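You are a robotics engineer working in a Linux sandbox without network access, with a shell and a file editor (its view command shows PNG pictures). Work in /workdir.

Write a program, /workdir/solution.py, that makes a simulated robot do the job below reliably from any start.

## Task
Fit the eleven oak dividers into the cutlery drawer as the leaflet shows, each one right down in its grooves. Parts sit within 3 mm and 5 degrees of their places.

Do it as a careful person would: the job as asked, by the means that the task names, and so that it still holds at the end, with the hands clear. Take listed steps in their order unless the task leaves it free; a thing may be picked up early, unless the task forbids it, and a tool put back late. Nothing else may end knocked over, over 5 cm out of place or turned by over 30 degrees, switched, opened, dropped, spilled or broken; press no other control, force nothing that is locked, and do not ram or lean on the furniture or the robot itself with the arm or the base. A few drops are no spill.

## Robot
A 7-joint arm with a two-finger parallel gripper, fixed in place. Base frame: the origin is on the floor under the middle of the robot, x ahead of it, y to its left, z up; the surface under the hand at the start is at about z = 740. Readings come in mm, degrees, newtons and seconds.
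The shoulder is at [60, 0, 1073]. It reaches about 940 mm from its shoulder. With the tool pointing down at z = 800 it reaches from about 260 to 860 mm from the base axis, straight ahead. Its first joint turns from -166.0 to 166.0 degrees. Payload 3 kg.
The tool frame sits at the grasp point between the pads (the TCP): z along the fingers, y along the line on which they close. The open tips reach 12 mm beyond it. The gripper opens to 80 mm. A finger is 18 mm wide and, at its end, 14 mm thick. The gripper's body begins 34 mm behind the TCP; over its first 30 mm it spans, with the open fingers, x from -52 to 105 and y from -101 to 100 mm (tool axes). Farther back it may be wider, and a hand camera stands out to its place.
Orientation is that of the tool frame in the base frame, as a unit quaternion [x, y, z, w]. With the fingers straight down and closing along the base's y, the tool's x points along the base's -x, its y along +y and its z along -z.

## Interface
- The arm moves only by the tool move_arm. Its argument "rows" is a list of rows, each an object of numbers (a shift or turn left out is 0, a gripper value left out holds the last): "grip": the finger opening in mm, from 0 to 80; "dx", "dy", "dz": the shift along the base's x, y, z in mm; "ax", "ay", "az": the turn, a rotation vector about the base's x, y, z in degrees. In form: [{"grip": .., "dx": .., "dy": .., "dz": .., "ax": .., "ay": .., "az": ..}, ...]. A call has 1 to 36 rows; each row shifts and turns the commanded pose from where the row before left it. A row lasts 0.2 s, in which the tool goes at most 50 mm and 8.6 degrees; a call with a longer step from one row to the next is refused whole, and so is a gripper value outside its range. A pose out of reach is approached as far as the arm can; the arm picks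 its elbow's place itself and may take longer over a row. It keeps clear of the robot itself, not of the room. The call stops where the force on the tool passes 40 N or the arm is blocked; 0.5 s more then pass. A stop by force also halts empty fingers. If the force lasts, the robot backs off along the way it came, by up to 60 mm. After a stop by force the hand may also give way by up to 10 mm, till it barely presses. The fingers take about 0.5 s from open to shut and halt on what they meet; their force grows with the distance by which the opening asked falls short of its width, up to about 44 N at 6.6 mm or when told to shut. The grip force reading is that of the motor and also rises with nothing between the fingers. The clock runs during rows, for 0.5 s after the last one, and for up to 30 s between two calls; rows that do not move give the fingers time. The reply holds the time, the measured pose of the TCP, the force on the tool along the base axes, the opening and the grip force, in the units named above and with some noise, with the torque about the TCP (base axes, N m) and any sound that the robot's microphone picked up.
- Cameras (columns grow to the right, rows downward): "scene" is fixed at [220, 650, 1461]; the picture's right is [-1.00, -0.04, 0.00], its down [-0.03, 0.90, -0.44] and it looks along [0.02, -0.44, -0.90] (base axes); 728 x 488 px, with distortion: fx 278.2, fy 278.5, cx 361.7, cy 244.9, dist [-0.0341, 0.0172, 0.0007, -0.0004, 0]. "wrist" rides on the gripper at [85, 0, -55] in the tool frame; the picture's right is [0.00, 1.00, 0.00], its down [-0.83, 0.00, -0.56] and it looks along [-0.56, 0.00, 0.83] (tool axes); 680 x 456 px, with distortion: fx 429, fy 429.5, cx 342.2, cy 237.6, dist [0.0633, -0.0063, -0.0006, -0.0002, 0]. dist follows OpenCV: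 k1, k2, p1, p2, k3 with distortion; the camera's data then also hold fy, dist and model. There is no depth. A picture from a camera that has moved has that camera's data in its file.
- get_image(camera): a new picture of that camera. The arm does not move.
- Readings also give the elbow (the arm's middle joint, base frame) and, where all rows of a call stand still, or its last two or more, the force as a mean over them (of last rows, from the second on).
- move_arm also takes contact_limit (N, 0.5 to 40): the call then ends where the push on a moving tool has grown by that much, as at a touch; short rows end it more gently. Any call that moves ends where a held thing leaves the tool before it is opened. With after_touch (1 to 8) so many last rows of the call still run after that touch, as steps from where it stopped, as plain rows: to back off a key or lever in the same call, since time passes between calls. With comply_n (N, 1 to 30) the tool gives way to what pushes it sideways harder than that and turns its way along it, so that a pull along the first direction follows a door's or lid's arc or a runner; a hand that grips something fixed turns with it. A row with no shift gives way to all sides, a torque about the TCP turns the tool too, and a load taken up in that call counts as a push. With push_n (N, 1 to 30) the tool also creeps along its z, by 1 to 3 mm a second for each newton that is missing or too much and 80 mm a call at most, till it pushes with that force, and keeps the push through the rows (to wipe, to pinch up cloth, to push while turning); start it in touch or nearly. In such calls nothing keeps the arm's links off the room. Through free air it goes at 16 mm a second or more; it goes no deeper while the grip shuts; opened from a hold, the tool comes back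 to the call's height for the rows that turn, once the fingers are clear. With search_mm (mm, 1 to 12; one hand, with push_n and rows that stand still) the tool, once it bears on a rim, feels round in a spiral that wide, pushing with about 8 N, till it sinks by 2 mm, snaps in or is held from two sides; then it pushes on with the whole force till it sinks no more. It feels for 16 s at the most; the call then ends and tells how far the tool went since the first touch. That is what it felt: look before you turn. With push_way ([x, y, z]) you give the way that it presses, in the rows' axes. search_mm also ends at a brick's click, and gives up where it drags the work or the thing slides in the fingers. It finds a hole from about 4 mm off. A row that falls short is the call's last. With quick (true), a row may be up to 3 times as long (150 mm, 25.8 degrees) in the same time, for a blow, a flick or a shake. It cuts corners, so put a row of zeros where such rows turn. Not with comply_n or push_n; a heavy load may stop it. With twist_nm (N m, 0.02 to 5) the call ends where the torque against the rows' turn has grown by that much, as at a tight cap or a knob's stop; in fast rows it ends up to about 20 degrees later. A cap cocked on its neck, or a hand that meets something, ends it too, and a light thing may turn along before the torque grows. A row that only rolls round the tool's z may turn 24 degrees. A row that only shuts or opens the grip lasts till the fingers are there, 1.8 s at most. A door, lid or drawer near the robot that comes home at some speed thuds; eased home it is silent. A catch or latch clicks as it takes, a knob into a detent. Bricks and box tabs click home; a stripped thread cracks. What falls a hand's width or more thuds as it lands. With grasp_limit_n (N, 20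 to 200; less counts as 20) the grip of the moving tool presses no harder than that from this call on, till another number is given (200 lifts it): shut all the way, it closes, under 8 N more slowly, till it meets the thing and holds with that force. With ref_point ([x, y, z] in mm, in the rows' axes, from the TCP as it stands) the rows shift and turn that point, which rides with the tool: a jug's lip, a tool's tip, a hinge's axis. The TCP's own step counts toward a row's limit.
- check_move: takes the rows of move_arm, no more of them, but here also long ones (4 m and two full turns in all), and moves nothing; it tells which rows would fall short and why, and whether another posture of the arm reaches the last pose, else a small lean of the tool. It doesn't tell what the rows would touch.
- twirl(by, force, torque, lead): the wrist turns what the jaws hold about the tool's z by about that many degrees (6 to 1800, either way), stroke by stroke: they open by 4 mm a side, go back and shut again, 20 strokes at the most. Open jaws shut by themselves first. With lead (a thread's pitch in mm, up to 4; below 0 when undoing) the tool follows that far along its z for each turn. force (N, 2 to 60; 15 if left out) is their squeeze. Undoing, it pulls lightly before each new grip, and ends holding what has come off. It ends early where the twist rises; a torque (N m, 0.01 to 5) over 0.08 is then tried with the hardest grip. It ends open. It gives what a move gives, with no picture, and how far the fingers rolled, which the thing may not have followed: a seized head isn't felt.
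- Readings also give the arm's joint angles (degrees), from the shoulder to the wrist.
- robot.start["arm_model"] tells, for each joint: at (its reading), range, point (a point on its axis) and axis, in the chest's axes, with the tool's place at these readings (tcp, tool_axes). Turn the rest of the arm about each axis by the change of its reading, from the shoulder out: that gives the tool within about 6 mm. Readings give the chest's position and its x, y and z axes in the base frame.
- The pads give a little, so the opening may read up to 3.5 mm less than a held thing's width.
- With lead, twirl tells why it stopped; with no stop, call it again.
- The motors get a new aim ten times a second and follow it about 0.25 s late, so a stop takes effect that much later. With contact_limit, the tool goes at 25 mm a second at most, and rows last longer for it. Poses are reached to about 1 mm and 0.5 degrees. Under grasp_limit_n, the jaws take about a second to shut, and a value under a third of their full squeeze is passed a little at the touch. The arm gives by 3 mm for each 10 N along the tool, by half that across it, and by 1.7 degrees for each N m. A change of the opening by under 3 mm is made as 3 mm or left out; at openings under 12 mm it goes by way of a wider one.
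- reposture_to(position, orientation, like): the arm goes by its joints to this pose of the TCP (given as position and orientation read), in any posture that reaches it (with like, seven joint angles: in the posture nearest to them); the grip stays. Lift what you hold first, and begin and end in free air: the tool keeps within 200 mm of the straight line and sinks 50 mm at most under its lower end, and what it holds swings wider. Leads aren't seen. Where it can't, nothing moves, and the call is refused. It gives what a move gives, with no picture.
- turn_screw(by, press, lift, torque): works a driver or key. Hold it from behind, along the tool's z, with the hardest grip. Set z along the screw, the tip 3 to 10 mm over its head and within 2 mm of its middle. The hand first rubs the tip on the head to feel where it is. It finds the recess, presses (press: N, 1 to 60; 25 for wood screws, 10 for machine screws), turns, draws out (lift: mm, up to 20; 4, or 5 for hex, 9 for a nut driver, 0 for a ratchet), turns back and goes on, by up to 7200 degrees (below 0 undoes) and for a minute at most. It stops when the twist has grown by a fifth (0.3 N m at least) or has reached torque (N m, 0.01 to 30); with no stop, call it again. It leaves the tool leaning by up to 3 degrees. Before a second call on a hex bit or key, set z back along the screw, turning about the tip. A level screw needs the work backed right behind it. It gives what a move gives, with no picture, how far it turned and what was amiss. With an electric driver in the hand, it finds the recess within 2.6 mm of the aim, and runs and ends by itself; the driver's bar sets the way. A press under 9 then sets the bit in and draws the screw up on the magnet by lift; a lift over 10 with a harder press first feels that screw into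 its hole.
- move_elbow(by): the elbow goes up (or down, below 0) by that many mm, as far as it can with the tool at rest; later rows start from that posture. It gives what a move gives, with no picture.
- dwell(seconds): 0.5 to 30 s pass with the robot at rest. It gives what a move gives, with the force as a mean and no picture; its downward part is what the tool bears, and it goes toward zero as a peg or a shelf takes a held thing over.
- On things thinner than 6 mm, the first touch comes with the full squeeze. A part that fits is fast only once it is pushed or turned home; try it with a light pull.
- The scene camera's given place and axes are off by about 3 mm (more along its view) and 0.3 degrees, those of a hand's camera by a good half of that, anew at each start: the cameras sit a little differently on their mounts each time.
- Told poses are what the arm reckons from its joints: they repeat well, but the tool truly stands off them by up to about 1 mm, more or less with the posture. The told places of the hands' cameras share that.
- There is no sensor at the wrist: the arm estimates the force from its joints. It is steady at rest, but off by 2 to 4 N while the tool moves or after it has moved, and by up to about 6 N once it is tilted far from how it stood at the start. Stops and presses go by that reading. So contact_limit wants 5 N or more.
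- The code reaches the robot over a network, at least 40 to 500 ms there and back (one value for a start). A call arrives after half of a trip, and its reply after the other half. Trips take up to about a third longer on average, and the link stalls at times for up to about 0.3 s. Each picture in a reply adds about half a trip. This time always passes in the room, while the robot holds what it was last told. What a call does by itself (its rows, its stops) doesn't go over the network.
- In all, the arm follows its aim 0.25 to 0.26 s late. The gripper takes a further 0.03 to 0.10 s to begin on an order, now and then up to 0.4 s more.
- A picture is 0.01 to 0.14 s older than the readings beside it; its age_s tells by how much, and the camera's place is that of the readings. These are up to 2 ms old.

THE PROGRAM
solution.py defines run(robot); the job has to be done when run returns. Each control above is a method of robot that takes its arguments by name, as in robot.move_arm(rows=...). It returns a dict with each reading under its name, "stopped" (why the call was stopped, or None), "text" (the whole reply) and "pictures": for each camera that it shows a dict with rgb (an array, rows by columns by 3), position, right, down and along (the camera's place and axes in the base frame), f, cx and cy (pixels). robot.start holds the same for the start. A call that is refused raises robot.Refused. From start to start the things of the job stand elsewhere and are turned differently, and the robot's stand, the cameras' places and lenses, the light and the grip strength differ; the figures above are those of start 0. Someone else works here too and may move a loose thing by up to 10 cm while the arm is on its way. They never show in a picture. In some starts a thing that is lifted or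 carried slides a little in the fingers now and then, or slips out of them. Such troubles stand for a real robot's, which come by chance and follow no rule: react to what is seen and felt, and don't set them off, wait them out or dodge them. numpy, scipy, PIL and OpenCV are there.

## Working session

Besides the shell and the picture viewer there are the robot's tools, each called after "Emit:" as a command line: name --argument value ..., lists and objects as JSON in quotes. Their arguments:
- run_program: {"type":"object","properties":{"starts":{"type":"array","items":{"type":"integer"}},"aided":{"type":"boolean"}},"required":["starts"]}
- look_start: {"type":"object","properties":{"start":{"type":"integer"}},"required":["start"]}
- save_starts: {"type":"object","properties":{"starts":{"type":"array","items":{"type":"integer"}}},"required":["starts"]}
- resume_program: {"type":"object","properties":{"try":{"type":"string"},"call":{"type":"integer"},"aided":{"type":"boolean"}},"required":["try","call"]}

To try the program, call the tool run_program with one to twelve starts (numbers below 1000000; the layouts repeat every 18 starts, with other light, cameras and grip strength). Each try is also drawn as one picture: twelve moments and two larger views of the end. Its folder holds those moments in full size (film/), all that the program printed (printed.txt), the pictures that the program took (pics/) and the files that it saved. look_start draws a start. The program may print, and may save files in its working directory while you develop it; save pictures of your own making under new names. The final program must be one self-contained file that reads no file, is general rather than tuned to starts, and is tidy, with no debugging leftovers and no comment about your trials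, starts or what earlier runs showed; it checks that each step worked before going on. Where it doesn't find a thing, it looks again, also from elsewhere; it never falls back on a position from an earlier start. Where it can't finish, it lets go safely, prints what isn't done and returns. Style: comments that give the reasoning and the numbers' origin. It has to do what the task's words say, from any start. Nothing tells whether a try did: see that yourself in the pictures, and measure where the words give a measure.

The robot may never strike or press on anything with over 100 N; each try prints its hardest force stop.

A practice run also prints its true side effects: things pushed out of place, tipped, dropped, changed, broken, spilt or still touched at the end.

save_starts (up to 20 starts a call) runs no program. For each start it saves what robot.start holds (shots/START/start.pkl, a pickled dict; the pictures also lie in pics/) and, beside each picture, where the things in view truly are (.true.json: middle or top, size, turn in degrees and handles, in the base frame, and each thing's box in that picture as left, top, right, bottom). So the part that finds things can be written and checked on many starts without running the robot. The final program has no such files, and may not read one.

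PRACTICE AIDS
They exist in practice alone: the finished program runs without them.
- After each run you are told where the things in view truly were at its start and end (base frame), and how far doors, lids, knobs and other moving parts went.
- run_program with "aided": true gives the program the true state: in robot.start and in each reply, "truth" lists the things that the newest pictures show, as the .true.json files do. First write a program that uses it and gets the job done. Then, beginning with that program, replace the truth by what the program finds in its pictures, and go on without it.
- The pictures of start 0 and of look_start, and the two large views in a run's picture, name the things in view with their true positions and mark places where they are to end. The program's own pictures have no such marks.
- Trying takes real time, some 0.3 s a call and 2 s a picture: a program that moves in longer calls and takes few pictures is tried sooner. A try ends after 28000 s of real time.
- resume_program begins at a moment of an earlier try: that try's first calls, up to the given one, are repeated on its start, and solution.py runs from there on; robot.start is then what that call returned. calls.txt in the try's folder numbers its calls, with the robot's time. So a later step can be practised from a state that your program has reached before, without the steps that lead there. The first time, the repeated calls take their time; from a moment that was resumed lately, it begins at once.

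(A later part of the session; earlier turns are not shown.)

```bash
cd /workdir; ls; wc -l src/*; cat src/a_vision.py
```

```text
ba.py
build.py
data
dv.py
explore_head.py
lay.py
lg.sh
pics
pics.py
rp.py
runs
sheet.py
shots
solution.py
src
start0
v
  428 src/a_vision.py
  166 src/b_arm.py
  400 src/c_job.py
   24 src/z_dev.py
 1018 total
"""Fit the eleven oak dividers into the cutlery drawer, in the leaflet's order.

The drawer, the two stands and the board in the fingers are located by fitting their edges to
pictures of the wrist camera. The grooves leave 0.4 mm to each side and the arm only reaches its
aim to about 1 mm, so each board is leant, felt into its grooves and then stood up and lowered.

Units are mm, degrees and N. A pose is a 4 x 4 matrix.
"""
import collections
import itertools

import cv2
import numpy as np
from scipy import fft
from scipy.spatial.transform import Rotation

# ---------------------------------------------------------------- poses


def pose(x=0.0, y=0.0, z=0.0, roll=0.0, pitch=0.0, yaw=0.0):
    """A shift, and turns about x (roll), then y (pitch), then z (yaw)."""
    T = np.eye(4)
    T[:3, :3] = Rotation.from_euler('xyz', [roll, pitch, yaw], degrees=True).as_matrix()
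    T[:3, 3] = x, y, z
    return T


def parts_of(T):
    """The six arguments of pose() that give T."""
    return np.r_[T[:3, 3], Rotation.from_matrix(T[:3, :3]).as_euler('xyz', degrees=True)]


def inv(T):
    return np.linalg.inv(T)


def carry(T, points):
    return np.asarray(points, float) @ T[:3, :3].T + T[:3, 3]


def yaw_of(T):
    return np.degrees(np.arctan2(T[1, 0], T[0, 0]))


def wrap(angle):
    return (angle + 180) % 360 - 180


def corners(low, high):
    return np.array(list(itertools.product(*zip(low, high))), float)


# ---------------------------------------------------------------- the things
# All sizes were measured by fitting these models to close pictures from many sides.

TABLE_Z = 740.0
HEIGHT = 50.0            # of every board
PLAY = 0.4               # between a board and each side, or the bottom, of its groove
LANES = (-56.0, 0.0, 56.0)     # where the lengthwise boards cross the crosswise ones
NOTCH = 10.8             # width of the boards' own grooves and slots
NOTCH_DEPTH = 3.0
BEVEL = 0.15             # the eased edges make a top face look this much smaller all round

# The drawer's frame: origin in the middle of the box at the height of its rim, x toward its back.
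RIM = 68.0               # above the table
FLOOR = 12.0 - RIM
SEATED = FLOOR + HEIGHT  # top of a board that is right down
INNER_X, INNER_Y, WALL, GROOVE_DEPTH = 210.0, 107.0, 14.0, 4.0
FRONT = ((-242.0, -138.0, -RIM), (-224.0, 138.0, 105.0 - RIM))      # the tall front panel
LINER_X, GROOVED_X, SLOTTED_X = 203.6, 33.4, (90.4, 146.4)

# A stand's frame: origin in the middle of the boards' tops, x along the boards.
STAND_TOP = 56.0         # above the table
STAND_PITCH = 33.0

# Length and thickness. A board's frame: origin in the middle of its top, x along it. A liner has
# its grooves on its +y face, the grooved divider on both.
SIZES = {'end liner': (221.2, 12.0), 'grooved divider': (221.2, 12.0),
         'three-slot divider': (221.2, 10.0), 'two-slot divider': (163.2, 10.0),
         'plain divider': (230.0, 10.0)}
STANDS = {'stand of crosswise boards': ('end liner', 'three-slot divider', 'grooved divider',
                                        'end liner', 'three-slot divider'),
          'stand of lengthwise boards': ('plain divider', 'two-slot divider') * 3}


class Shape:
    """The edges by which a thing is found, as points with directions, and its solid boxes."""

    def __init__(self, points, along, boxes):
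        self.points, self.along, self.boxes = points, along, np.array(boxes, float)

    @classmethod
    def from_edges(cls, edges, boxes, spacing):
        points, along = [], []
        for a, b in np.array(edges, float):
            length = np.linalg.norm(b - a)
            # Corners are blurred, so the points keep a little way from them.
            count = int((length - 3) / spacing) + 1
            steps = np.linspace(1.5, length - 1.5, count) if count > 1 else [length / 2]
            points += [a + (b - a) * s / length for s in steps]
            along += [(b - a) / length] * len(steps)
        return cls(np.array(points), np.array(along), boxes)

    @classmethod
    def joined(cls, members):
        """One shape from (shape, pose) pairs whose poses turn by quarter turns at most."""
        boxes = np.concatenate([carry(T, s.boxes) for s, T in members])
        return cls(np.concatenate([carry(T, s.points) for s, T in members]),
                   np.concatenate([s.along @ T[:3, :3].T for s, T in members]), np.sort(boxes, 1))

    def only(self, keep):
        return Shape(self.points[keep], self.along[keep], self.boxes)


def outline(points, z=0.0):
    return [((*a, z), (*b, z)) for a, b in zip(points, points[1:] + points[:1])]


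def rectangle(x0, y0, x1, y1, z=0.0):
    return outline([(x0, y0), (x1, y0), (x1, y1), (x0, y1)], z)


def board_shape(kind, held=False):
    """The outline of a board's top, with its grooves or slots.

    A held board is seen close up and against a pale ground: at its full size, with its end face.
    """
    spacing, bevel = (1.0, 0.0) if held else (3.0, BEVEL)
    x, y = (size / 2 - bevel for size in SIZES[kind])
    ends = [edge for end in (-x, x) for edge in (
        ((end, y, 0), (end, y, -HEIGHT)), ((end, -y, 0), (end, -y, -HEIGHT)),
        ((end, -y, -HEIGHT), (end, y, -HEIGHT)))] * held
    notches = [(lane - NOTCH / 2 - bevel, lane + NOTCH / 2 + bevel) for lane in LANES]
    cuts = [-x, *itertools.chain(*notches), x]
    solid = list(zip(cuts[::2], cuts[1::2]))
    boxes = [((a, -y, -HEIGHT), (b, y, 0)) for a, b in solid]
    if kind == 'three-slot divider':
        edges = [edge for a, b in solid for edge in rectangle(a, -y, b, y)] + ends
        return Shape.from_edges(edges, boxes + [((-x, -y, -HEIGHT), (x, y, -HEIGHT / 2))], spacing)
    grooved = {'end liner': (1,), 'grooved divider': (1, -1)}.get(kind, ())
    core = {side: side * (y - NOTCH_DEPTH * (side in grooved)) for side in (1, -1)}
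    points = []
    for side in (1, -1):
        face = [(-x, side * y)]
        for a, b in notches * (side in grooved):
            face += [(a, side * y), (a, core[side]), (b, core[side]), (b, side * y)]
        points += (face + [(x, side * y)])[::side]
    boxes.append(((-x, core[-1], -HEIGHT), (x, core[1], 0)))
    return Shape.from_edges(outline(points) + ends, boxes, spacing)


def drawer_shape():
    """The rim with its five pairs of grooves, and the top of the front panel."""
    grooves = [(x - t / 2 - PLAY, x + t / 2 + PLAY) for x, t in (
        (-LINER_X, 12), (GROOVED_X, 12), (SLOTTED_X[0], 10), (SLOTTED_X[1], 10), (LINER_X, 12))]
    x, y, deep = INNER_X + WALL, INNER_Y + WALL, INNER_Y + GROOVE_DEPTH
    side = [p for a, b in grooves for p in ((a, INNER_Y), (a, deep), (b, deep), (b, INNER_Y))][1:-1]
    edges = outline(side + [(a, -b) for a, b in side[::-1]]) + rectangle(-x, -y, x, y)
    edges += rectangle(*FRONT[0][:2], *FRONT[1][:2], FRONT[1][2])
    boxes = [FRONT, ((-x, -y, -RIM), (-INNER_X, y, 0)), ((INNER_X, -y, -RIM), (x, y, 0)),
             ((-x, deep, -RIM), (x, y, 0)), ((-x, -y, -RIM), (x, -deep, 0))]
    for (_, a), (b, _) in zip(grooves, grooves[1:]):
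        boxes += [((a, INNER_Y, -RIM), (b, deep, 0)), ((a, -deep, -RIM), (b, -INNER_Y, 0))]
    return Shape.from_edges(edges, boxes, 3.0)


DRAWER = drawer_shape()
BOARDS = {kind: board_shape(kind) for kind in SIZES}
HELD = {kind: board_shape(kind, held=True) for kind in SIZES}

# ---------------------------------------------------------------- pictures


class Picture:
    """A picture with its camera; `blind` marks the pixels that the hand and its load cover."""

    def __init__(self, data):
        self.data = data
        axes = np.array([data['right'], data['down'], data['along']], float).T
        self.told = np.eye(4)
        self.told[:3, :3] = Rotation.from_matrix(axes).as_matrix()
        self.told[:3, 3] = data['position']
        self.camera = self.told
        # Scaled to one brightness, so that the thresholds hold under any light.
        rgb = data['rgb'].astype(np.float32)
        self.rgb = cv2.GaussianBlur(rgb * np.float32(110 / max(rgb.mean(), 1)), (0, 0), 0.8)
        self.slopes = [cv2.Sobel(self.rgb, cv2.CV_32F, *way) / 8 for way in ((1, 0), (0, 1))]
        self.blind = np.ones(rgb.shape[:2], np.uint8)
        self.blind[6:-4, 4:-4] = 0

    def pixels(self, seen):
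        """Where points given in the camera's frame appear; -1000 for those far out of view."""
        d = self.data
        k1, k2, p1, p2, k3 = d['dist']
        depth = np.maximum(seen[..., 2], 1.0)
        x, y = seen[..., 0] / depth, seen[..., 1] / depth
        r = x * x + y * y
        radial = 1 + r * (k1 + r * (k2 + r * k3))
        uv = np.stack([d['f'] * (x * radial + 2 * p1 * x * y + p2 * (r + 2 * x * x)) + d['cx'],
                       d['fy'] * (y * radial + p1 * (r + 2 * y * y) + 2 * p2 * x * y) + d['cy']], -1)
        return np.where(((r < 4) & (seen[..., 2] > 1))[..., None], uv, -1000.0)

    def project(self, points):
        return self.pixels(carry(inv(self.camera), points))

    def cover(self, points, margin):
        """Marks the hull of these points (base frame) as blind, with a margin in pixels."""
        uv = self.project(points)
        uv = uv[uv[:, 0] > -1000]
        if len(uv) > 2:
            hull = cv2.convexHull(np.round(uv).astype(np.int32))
            cv2.fillConvexPoly(self.blind, hull, 1)
            cv2.polylines(self.blind, [hull], True, 1, 2 * margin)

    def sees(self, uv):
        return sample(self.blind, uv, cv2.INTER_NEAREST, 1) == 0

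    def strength(self, uv, normals):
        """How fast the colour changes along the normals, in grey levels a pixel."""
        slope = sum(sample(s, uv) * normals[..., i, None] for i, s in enumerate(self.slopes))
        return np.linalg.norm(slope, axis=-1)


def sample(image, uv, how=cv2.INTER_LINEAR, outside=0):
    flat = uv.reshape(-1, 2).astype(np.float32)
    # OpenCV's maps may not be longer than 32767 either way, so the list is folded into rows.
    grid = np.pad(flat, ((0, 1024 - len(flat) % 1024), (0, 0))).reshape(-1, 1024, 2)
    values = cv2.remap(image, grid, None, how, borderValue=outside)
    return values.reshape(-1, *image.shape[2:])[:len(flat)].reshape(uv.shape[:-1] + image.shape[2:])


def hidden(eye, points, boxes):
    """Which points have one of the boxes between them and the eye."""
    rays = (eye - points + 1e-9)[:, None]
    near, far = ((boxes[:, i] + inset - points[:, None]) / rays for i, inset in ((0, .3), (1, -.3)))
    enter, leave = np.minimum(near, far).max(2), np.maximum(near, far).min(2)
    return ((enter < leave) & (leave > 0) & (enter < 1)).any(1)


def edge_pixels(picture, seen, along):
    """Pixels and unit normals of edge points given in the camera's frame."""
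    uv = picture.pixels(seen)
    tangent = picture.pixels(seen + 0.1 * along) - uv + 1e-9
    return uv, tangent[..., ::-1] * [1, -1] / np.linalg.norm(tangent, axis=-1, keepdims=True)


# A real edge changes by 3 grey levels a pixel or more; grain and wood figure stay under that.
FAINTEST = 3.0


class Match:
    """For each visible edge point of a shape, the picture's best edge within `reach` pixels."""

    def __init__(self, picture, shape, in_camera, reach):
        uv, normals = edge_pixels(picture, carry(in_camera, shape.points),
                                  shape.along @ in_camera[:3, :3].T)
        keep = picture.sees(uv)
        keep[keep] = ~hidden(inv(in_camera)[:3, 3], shape.points[keep], shape.boxes)
        self.picture, self.points, self.along = picture, shape.points[keep], shape.along[keep]
        uv, self.normals = uv[keep], normals[keep]
        steps = np.arange(-reach - 0.5, reach + 0.6, 0.5)
        across = self.normals[:, None]
        profile = picture.strength(uv[:, None] + across * steps[:, None], across)
        before, middle, after = profile[:, :-2], profile[:, 1:-1], profile[:, 2:]
        peaks = middle * ((middle >= before) & (middle > after))
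        best = (peaks * np.exp(-0.5 * (steps[1:-1] / reach) ** 2)).argmax(1)
        rows = np.arange(len(uv))
        self.strength = peaks[rows, best]
        # A parabola through the samples one pixel to each side gives the fraction of a pixel.
        centre = uv + self.normals * steps[1:-1][best][:, None]
        a, c = (picture.strength(centre + s * self.normals, self.normals) for s in (-1, 1))
        shift = np.clip(0.5 * (a - c) / np.minimum(a + c - 2 * self.strength, -1e-6), -0.5, 0.5)
        self.found = centre + self.normals * shift[:, None]
        self.weights = np.clip((self.strength - FAINTEST / 2) / (2 * FAINTEST), 0, 1)

    def misses(self, in_camera):
        uv = self.picture.pixels(carry(in_camera, self.points))
        return ((uv - self.found) * self.normals).sum(1)


class Fit:
    """Fits shapes to pictures by robust least squares over a list of numbers x.

    `views` lists (picture, shape); `poses(x)` gives each shape's pose in its camera's frame.
    x starts at 0 and is drawn back toward it by `spread`, its expected size. The edges are
    matched anew for each of the `reaches`. `support` is the share of the visible edge points that
    lie on an edge of the picture, `error` the standard deviation that is left in x.
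    """

    def __init__(self, views, poses, spread, reaches=(4, 3, 2, 2)):
        x, prior = np.zeros(len(spread)), 1 / np.square(spread, dtype=float)
        for reach in reaches:
            matches = [Match(*view, T, reach) for view, T in zip(views, poses(x))]

            def misses(x):
                return np.concatenate([m.misses(T) for m, T in zip(matches, poses(x))])

            start = left = misses(x)
            J = np.array([(misses(x + 0.01 * e) - start) / 0.01 for e in np.eye(len(x))]).T
            trust = np.concatenate([m.weights for m in matches])
            for scale in np.linspace(reach / 2, reach / 5, 5):
                weighted = J.T * (trust / (1 + (left / scale) ** 2))
                normal = weighted @ J + np.diag(prior)
                step = -np.linalg.solve(normal, weighted @ start + prior * x)
                left = start + J @ step
            x = x + step
        self.x, self.error = x, np.sqrt(np.diag(np.linalg.inv(normal)))
        self.points = np.concatenate([m.points for m in matches])
        self.along = np.concatenate([m.along for m in matches])
        self.hits = (np.abs(left) < 1) & (np.concatenate([m.strength for m in matches]) > FAINTEST)
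        self.count = len(left)
        self.support = self.hits.sum() / max(self.count, 1)

    def support_along(self, axis):
        """Support and number of the edge points that run along one axis of the shape."""
        hits = self.hits[np.abs(self.along[:, axis]) > 0.9]
        return hits.sum() / max(len(hits), 1), len(hits)


def fit_flat(picture, shape, guess, reaches=(6, 4, 3, 2, 2)):
    """Refines the pose of a thing that stands level, as `pose`.

    Its height is left a millimetre free: by that much the arm's own reckoning varies with posture.
    """
    def place(x):
        return guess @ pose(*x[:3], yaw=x[3])

    fit = Fit([(picture, shape)], lambda x: [inv(picture.camera) @ place(x)], (10, 10, 1, 5), reaches)
    fit.pose = place(fit.x)
    return fit


def oakness(rgb):
    """Red over blue, as a logarithm: 0.4 more for the oak than for the drawer or the table."""
    return np.log((rgb[..., 0] + 4) / (rgb[..., 2] + 4))


def scan(picture, shape, centre, half, yaws, oak=None, count=3):
    """The likeliest level poses of a shape within `half` of a centre, at the centre's height.

    The picture is redrawn from above in that plane, where the shape's top has its true size and
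    can be matched by correlation. Edge directions are compared as doubled angles, so that it does
    not matter which side is the brighter, and clutter of all directions cancels out. With `oak`,
    only edges of things redder than that count. Gives (score, pose) pairs, the best first.
    """
    top = shape.only(np.abs(shape.points[:, 2]) < 0.1)
    radius = half + np.linalg.norm(top.points, axis=1).max()
    size = fft.next_fast_len(int(min(2 * radius, 480)))
    step = 2 * radius / size
    axis = (np.arange(size) - size // 2) * step
    grid = np.stack([*np.meshgrid(axis, axis), np.zeros((size, size))], -1) + centre
    uv = picture.project(grid)
    plan = cv2.GaussianBlur(sample(picture.rgb, uv), (0, 0), 0.8)
    slope = cv2.Sobel(plan, cv2.CV_32F, 1, 0) + 1j * cv2.Sobel(plan, cv2.CV_32F, 0, 1)
    doubled = (slope ** 2).sum(2) / 64
    field = doubled / (np.abs(doubled) + 16)
    usable = cv2.erode(picture.sees(uv).astype(np.uint8), np.ones((5, 5)))
    if oak is not None:
        usable &= cv2.dilate((oakness(plan) > oak).astype(np.uint8), np.ones((3, 3)))
    spectrum = fft.fft2((field * usable).astype(np.complex64))
    inside = np.abs(axis) <= half
    found = []
    for yaw in yaws:
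        turn = pose(yaw=yaw)
        cells = np.round(carry(turn, top.points)[:, :2] / step).astype(int) % size
        along = carry(turn, top.along)
        template = np.zeros((size, size), np.complex64)
        np.add.at(template, (cells[:, 1], cells[:, 0]), -(along[:, 0] + 1j * along[:, 1]) ** 2)
        score = fft.ifft2(spectrum * fft.fft2(template).conj()).real * inside * inside[:, None]
        for _ in range(count):
            row, column = np.unravel_index(score.argmax(), score.shape)
            found.append((score[row, column] / len(cells), pose(*grid[row, column], yaw=yaw)))
            score[np.ix_(np.abs(axis - axis[row]) < 20, np.abs(axis - axis[column]) < 20)] = 0
    best = []
    for score, T in sorted(found, key=lambda item: -item[0]):
        if all(np.linalg.norm(T[:3, 3] - other[:3, 3]) > 20 for _, other in best):
            best.append((score, T))
            if len(best) == count:
                break
    return best


def fit_held(picture, kind, guess):
    """The pose of the held board in the tool's frame, as `pose`; `guess` is where it last was.

    The flat of the pads fixes the board sideways, but it can slide and pivot between them. The
    camera looks along its top edge from 5 cm: the edge's width and taper give height and pitch,
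    and the notches or the end give the place along it.
    """
    shape, to_camera = HELD[kind], inv(picture.camera) @ picture.tool
    grip = inv(guess)[:3, 3] * [1, 0, 1]
    at_grip, from_grip = guess @ pose(*grip), pose(*-grip)

    def place(x):
        return at_grip @ pose(*x) @ from_grip

    def scores(poses, points, along):
        """Mean edge strength, capped at 12 so that one glaring edge cannot win, for many poses."""
        T = to_camera @ np.array(poses)
        turn = T[:, :3, :3].transpose(0, 2, 1)
        uv, normals = edge_pixels(picture, points @ turn + T[:, None, :3, 3], along @ turn)
        seen = picture.sees(uv)
        return (np.minimum(picture.strength(uv, normals), 12) * seen).sum(1) / (seen.sum(1) + 3)

    toward_camera = np.sign(guess[0, 0])
    lines = np.array([(grip[0] + toward_camera * x, side * SIZES[kind][1] / 2, 0)
                      for x in range(14, 72, 3) for side in (1, -1)])
    along = np.tile([1.0, 0, 0], (len(lines), 1))
    tries = [(0, y, z, 0, pitch, 0) for y in np.arange(-1, 1.1, 0.2) for z in np.arange(-12, 13, 1.5)
             for pitch in np.arange(-24, 25, 2.0)]
    size = np.linalg.norm(np.array(tries) / [1, 1, 12, 1, 24, 1], axis=1)
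    x = np.array(tries[(scores([place(t) for t in tries], lines, along) - 0.5 * size).argmax()])
    base, rails = place(x), Shape(lines, along, shape.boxes[-1:] - [0, 0, 1])
    pivot = base @ pose(*grip)
    x = Fit([(picture, rails)], lambda x: [to_camera @ pivot @ pose(*x) @ from_grip],
            (0.01, 1, 4, 0.01, 5, 0.5), (3, 2)).x
    base = pivot @ pose(*x) @ from_grip
    # The notches repeat every 56 mm, so the search along the board keeps within half of that.
    shifts = np.arange(-26, 26.1, 0.2)
    poses = [base @ pose(shift) for shift in shifts]
    lengthwise = np.abs(shape.along[:, 0]) > 0.9
    crosswise = np.abs(shape.along[:, 1]) > 0.9
    total = sum(scores(poses, shape.points[part], shape.along[part]) for part in (lengthwise, crosswise))
    base = poses[(total - np.abs(shifts) / 26).argmax()]
    at_grip = base @ pose(*grip)
    fit = Fit([(picture, shape)], lambda x: [to_camera @ place(x)], (3, 1, 3, 0.2, 3, 0.5))
    fit.pose = place(fit.x)
    return fit
```

```bash
cd /workdir; cat src/b_arm.py; cat src/z_dev.py; cat build.py; cat rp.py; cat lg.sh; cat pics.py
```

```text
# ---------------------------------------------------------------- the arm

DOWN = pose(pitch=180)   # fingers down; the camera is behind them and looks along +x
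MOUNT = pose(85, 0, -55, roll=-34.2, yaw=90)     # the wrist camera in the tool's frame, as told
TIP = 12.0               # the fingers reach this far beyond the TCP
CRUISE = TABLE_Z + 190   # height of the TCP at which a held board passes 3 cm over the front panel


def hand_points():
    """The underside of the hand and of its camera, and the fingers' backs (tool frame)."""
    body = [(x, y, -np.interp(abs(y), (88, 98, 102), (34, 41, 50)))
            for x in range(-32, 33, 8) for y in range(-102, 103, 6)]
    camera = [(x, y, -49) for x in range(38, 103, 8) for y in range(-24, 25, 8)]
    fingers = [(x, side * (24 + max(0, -4 - z) * 0.56), z)
               for x in (-10, 10) for side in (1, -1) for z in range(-34, 13, 5)]
    return np.array(body + camera + fingers, float)


HAND = hand_points()


class Trouble(Exception):
    """A step did not work, and trying it again has not helped."""


def heading_of(tool):
    return yaw_of(tool @ DOWN)


def raised(T, z):
    """The same pose at another height."""
    return pose(z=z - T[2, 3]) @ T


def between(a, b, share):
    turn = Rotation.from_matrix(b[:3, :3] @ a[:3, :3].T).as_rotvec()
    T = np.eye(4)
    T[:3, :3] = Rotation.from_rotvec(share * turn).as_matrix() @ a[:3, :3]
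    T[:3, 3] = a[:3, 3] + share * (b[:3, 3] - a[:3, 3])
    return T


def difference(a, b):
    """Shift and rotation vector that lead from pose a to pose b, in the base's axes."""
    turn = Rotation.from_matrix(b[:3, :3] @ a[:3, :3].T).as_rotvec(degrees=True)
    return np.r_[b[:3, 3] - a[:3, 3], turn]


def gap(a, b):
    """How far two poses are apart, in mm and in degrees."""
    return np.linalg.norm(difference(a, b).reshape(2, 3), axis=1)


class Arm:
    """The robot, moved by poses. `aim` is the commanded pose, `tool` the measured one."""

    def __init__(self, robot):
        self.robot = robot
        # The readings lie a constant millimetre or so off the poses told with the pictures.
        # All poses here are reckoned as the pictures have them.
        self.offset = np.zeros(3)
        self.read(robot.start)
        self.aim = Picture(robot.start['pictures']['wrist']).told @ inv(MOUNT)
        self.offset, self.tool = (self.aim - self.tool)[:3, 3], self.aim
        self.shoulder = np.add(robot.start['chest position'], robot.start['arm_model']['point'][0])
        self.correction = np.eye(4)      # from the camera's told pose to its true one

    def read(self, reply):
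        self.tool = pose(*self.offset + reply['position'])
        self.tool[:3, :3] = Rotation.from_quat(reply['orientation']).as_matrix()
        self.width, self.wrist = reply['width'], reply['joint angles'][6]
        self.force = np.array(reply['wrist_force'], float)
        self.reply = reply  # DBG

    def move(self, *targets, step=40.0, turn=8.0, **options):
        """Goes straight through the targets, `step` mm a row at most. True if it got there."""
        path = [self.aim]
        for target in targets:
            count = int(np.ceil(max(*gap(path[-1], target) / (step, turn), 1)))
            path += [between(path[-1], target, (i + 1) / count) for i in range(count)]
        for first in range(0, len(path) - 1, 35):
            part = path[first:first + 36]
            rows = [dict(zip(('dx', 'dy', 'dz', 'ax', 'ay', 'az'), difference(a, b).tolist()))
                    for a, b in zip(part, part[1:])]
            reply = self.robot.move_arm(rows=rows + [{'dz': 0.0}], **options)
            self.read(reply)
            LOG('  mv', len(rows), 'e', difference(part[-1], self.tool), 'F', self.force, 'M', reply['moment'], 'w', self.width, 'j7', self.wrist, 't', reply['time_s'], reply['stopped'] or '')  # DBG
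            if reply['stopped'] or gap(part[-1], self.tool)[0] > 8:
                # The robot takes its aim back along the path to where the tool has got.
                fine = [between(a, b, s) for a, b in zip(part, part[1:]) for s in np.arange(0, 1.01, 0.1)]
                self.aim = min(fine, key=lambda T: gap(T, self.tool).sum())
                if gap(self.aim, self.tool)[0] > 2:
                    self.aim = self.tool
                return False
            self.aim = part[-1]
        return True

    def grip(self, width):
        self.read(self.robot.move_arm(rows=[{'grip': float(width)}, {'dz': 0.0}]))
        LOG('  grip', width, self.width, self.reply['grasp_force'], 'F', self.force)  # DBG

    def azimuth(self, tool):
        x, y, _ = tool[:3, 3] - self.shoulder
        return np.degrees(np.arctan2(y, x))

    def wrist_for(self, tool):
        """The last joint's angle at a pose, taken in the middle 360 degrees of its range.

        Its range is -209 to 119; with the tool down it is the arm's azimuth less the heading.
        """
        return wrap(self.azimuth(tool) - heading_of(tool) + 45) - 45

    def reaches(self, tool):
        """Whether a pose keeps 14 mm short of the stretched arm and 14 degrees off the wrist's stops.

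        From the arm's model: the wrist is 207 mm behind the TCP and 88 mm nearer to the shoulder,
        and gets 719 mm from the shoulder at most.
        """
        wrist = carry(tool, (0, 0, -207)) - self.shoulder
        along = wrist @ tool[:3, 2]
        across = np.linalg.norm(wrist - along * tool[:3, 2]) - 88
        return np.hypot(along, across) < 705 and abs(self.wrist_for(tool) + 45) < 150

    def travel(self, target):
        """Rises to cruising height, swings over to the target and comes down on it."""
        start, end = (raised(T, max(T[2, 3], CRUISE)) for T in (self.aim, target))
        swing = self.azimuth(end) - self.azimuth(start)
        # Of the two ways round, the one that keeps the last joint within its range.
        turn = wrap(heading_of(end) - heading_of(start))
        turn += 360 * round((swing - (self.wrist_for(end) - self.wrist) - turn) / 360)
        unturned = pose(*end[:3, 3], yaw=-turn) @ pose(*-end[:3, 3]) @ end
        count = int(max(gap(start, end)[0] / 28, (abs(turn) + gap(start, unturned)[1]) / 5)) + 1
        path = [start] * int(start[2, 3] > self.aim[2, 3] + 0.01)
        for i in range(1, count + 1):
            share = (1 - np.cos(np.pi * i / count)) / 2      # eases in and out
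            T = between(start, unturned, share)
            path.append(pose(*T[:3, 3], yaw=share * turn) @ pose(*-T[:3, 3]) @ T)
        if not self.move(*path, target, step=45, turn=8.3):
            raise Trouble('the arm was stopped on its way')
        # Joint friction leaves the tool up to 0.7 mm off at random; only a lasting error is taken in.
        self.aim = between(self.aim, self.tool, 0.15)

    def aimed(self, tool, point):
        """The pose shifted level so that the camera looks straight at a point."""
        camera = tool @ MOUNT
        seen = camera[:3, 3] + camera[:3, 2] * (point[2] - camera[2, 3]) / camera[2, 2]
        return pose(*(point - seen)) @ tool

    def viewpoint(self, point, heading, distance, pitch=0.0):
        """The pose from which the camera sees a point from that distance."""
        tool = pose(yaw=heading) @ pose(pitch=-pitch) @ DOWN
        return pose(*(point - carry(tool @ MOUNT, (0, 0, distance)))) @ tool

    def look(self):
        picture = Picture(self.robot.get_image(camera='wrist')['pictures']['wrist'])
        picture.tool = picture.told @ inv(MOUNT)
        picture.camera = picture.told @ self.correction
        for side in (1, -1):
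            for thick, low, high in ((15, -8, TIP), (28, -34, -3)):
                finger = corners((-10, side * self.width / 2, low), (10, side * (self.width / 2 + thick), high))
                picture.cover(carry(picture.tool, finger), 10)
        KEEP(picture, self)  # DBG
        self.offset += 0.2 * (picture.tool - self.tool)[:3, 3]
        self.tool = picture.tool
        return picture


import pickle as _pk
np.set_printoptions(precision=2, suppress=True, linewidth=250)
_N = [0]
def _f(a):
    if isinstance(a, (float, np.floating)): return f'{a:.2f}'
    if isinstance(a, (tuple, list)): return '(' + ' '.join(_f(b) for b in a) + ')'
    if isinstance(a, np.ndarray): return '[' + ' '.join(f'{b:.2f}' for b in a.ravel()) + ']'
    return str(a)
def LOG(*a):
    with open('log.txt', 'a') as f: f.write(' '.join(_f(b) for b in a) + '\n')
def KEEP(picture, arm):
    _N[0] += 1
    job = _JOB[0]
    LOG('  PIC', _N[0], 'dtool', difference(arm.tool, picture.tool))
    state = dict(data={k: v for k, v in picture.data.items() if k != 'rgb'}, tool=picture.tool, camera=picture.camera, width=arm.width, kind=job.kind, held=job.held,
                 things=[(t.pose, [(b.kind, b.pose) for b in t.boards]) for t in [job.drawer] + job.stands], correction=arm.correction, oak=job.oak, table=job.table, aim=arm.aim)
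    _pk.dump(state, open(f'p{_N[0]:03d}.pkl', 'wb'))
_JOB = [None]
_init = Job.__init__
def _new(self, robot):
    _JOB[0] = self; _init(self, robot)
Job.__init__ = _new
import sys,glob
final='final' in sys.argv
out=''
for f in sorted(glob.glob('/workdir/src/[a-y]_*.py')): out+=open(f).read()
if final: out=''.join(l for l in out.splitlines(True) if not l.rstrip().endswith('# DBG'))
else:
    out+=open('/workdir/src/z_dev.py').read()
    for a in sys.argv[1:]: out+=open(a).read()
open('/workdir/solution.py','w').write(out); compile(out,'s','exec')
import sys,glob,pickle; sys.path[:0]=['/workdir']
import importlib,solution; from solution import *
def get(run,n):
    d=(glob.glob(f'/workdir/data/{run}*')+glob.glob(f'/workdir/runs/{run}*'))[0]
    s=pickle.load(open(f'{d}/p{n:03d}.pkl','rb')); F=sorted(glob.glob(d+'/pics/*wrist.png'))
    data=dict(s['data'],rgb=cv2.imread(F[n])[:,:,::-1].copy()); p=Picture(data); p.tool=s['tool']; p.camera=s['camera']
    for side in (1,-1):
        for thick, low, high in ((15, -8, TIP), (28, -34, -3)):
            p.cover(carry(p.tool,corners((-10, side*s['width']/2, low), (10, side*(s['width']/2+thick), high))),10)
    return p,s
def draw(p,items,scale=2,box=None):
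    im=cv2.resize(p.data['rgb'][:,:,::-1],None,fx=scale,fy=scale,interpolation=cv2.INTER_CUBIC)
    for pts,col in items:
        for u in p.project(pts):
            if u[0]>-500: cv2.circle(im,tuple(np.round((u+.5)*scale-.5).astype(int).tolist()),1,col,-1)
    if box: im=im[box[1]*scale:box[3]*scale,box[0]*scale:box[2]*scale]
    return im
#!/bin/bash
# lg.sh run pattern
grep -E "$2" /workdir/runs/$1*/log.txt | sed 's/: the force on the tool changed.*//' | cut -c1-${3:-200}
import sys,glob,cv2,numpy as np
run=sys.argv[1]; cols=int(sys.argv[2]); F=sorted(glob.glob(f'/workdir/runs/{run}*/pics/*wrist.png'))
ims=[]
for n in sys.argv[3:]:
    im=cv2.imread(F[int(n)]); cv2.putText(im,n,(8,28),0,1,(0,255,255),2); ims.append(im)
while len(ims)%cols: ims.append(ims[0]*0)
cv2.imwrite('/workdir/v/p.jpg',np.vstack([np.hstack(ims[i:i+cols]) for i in range(0,len(ims),cols)]),[1,92])
```

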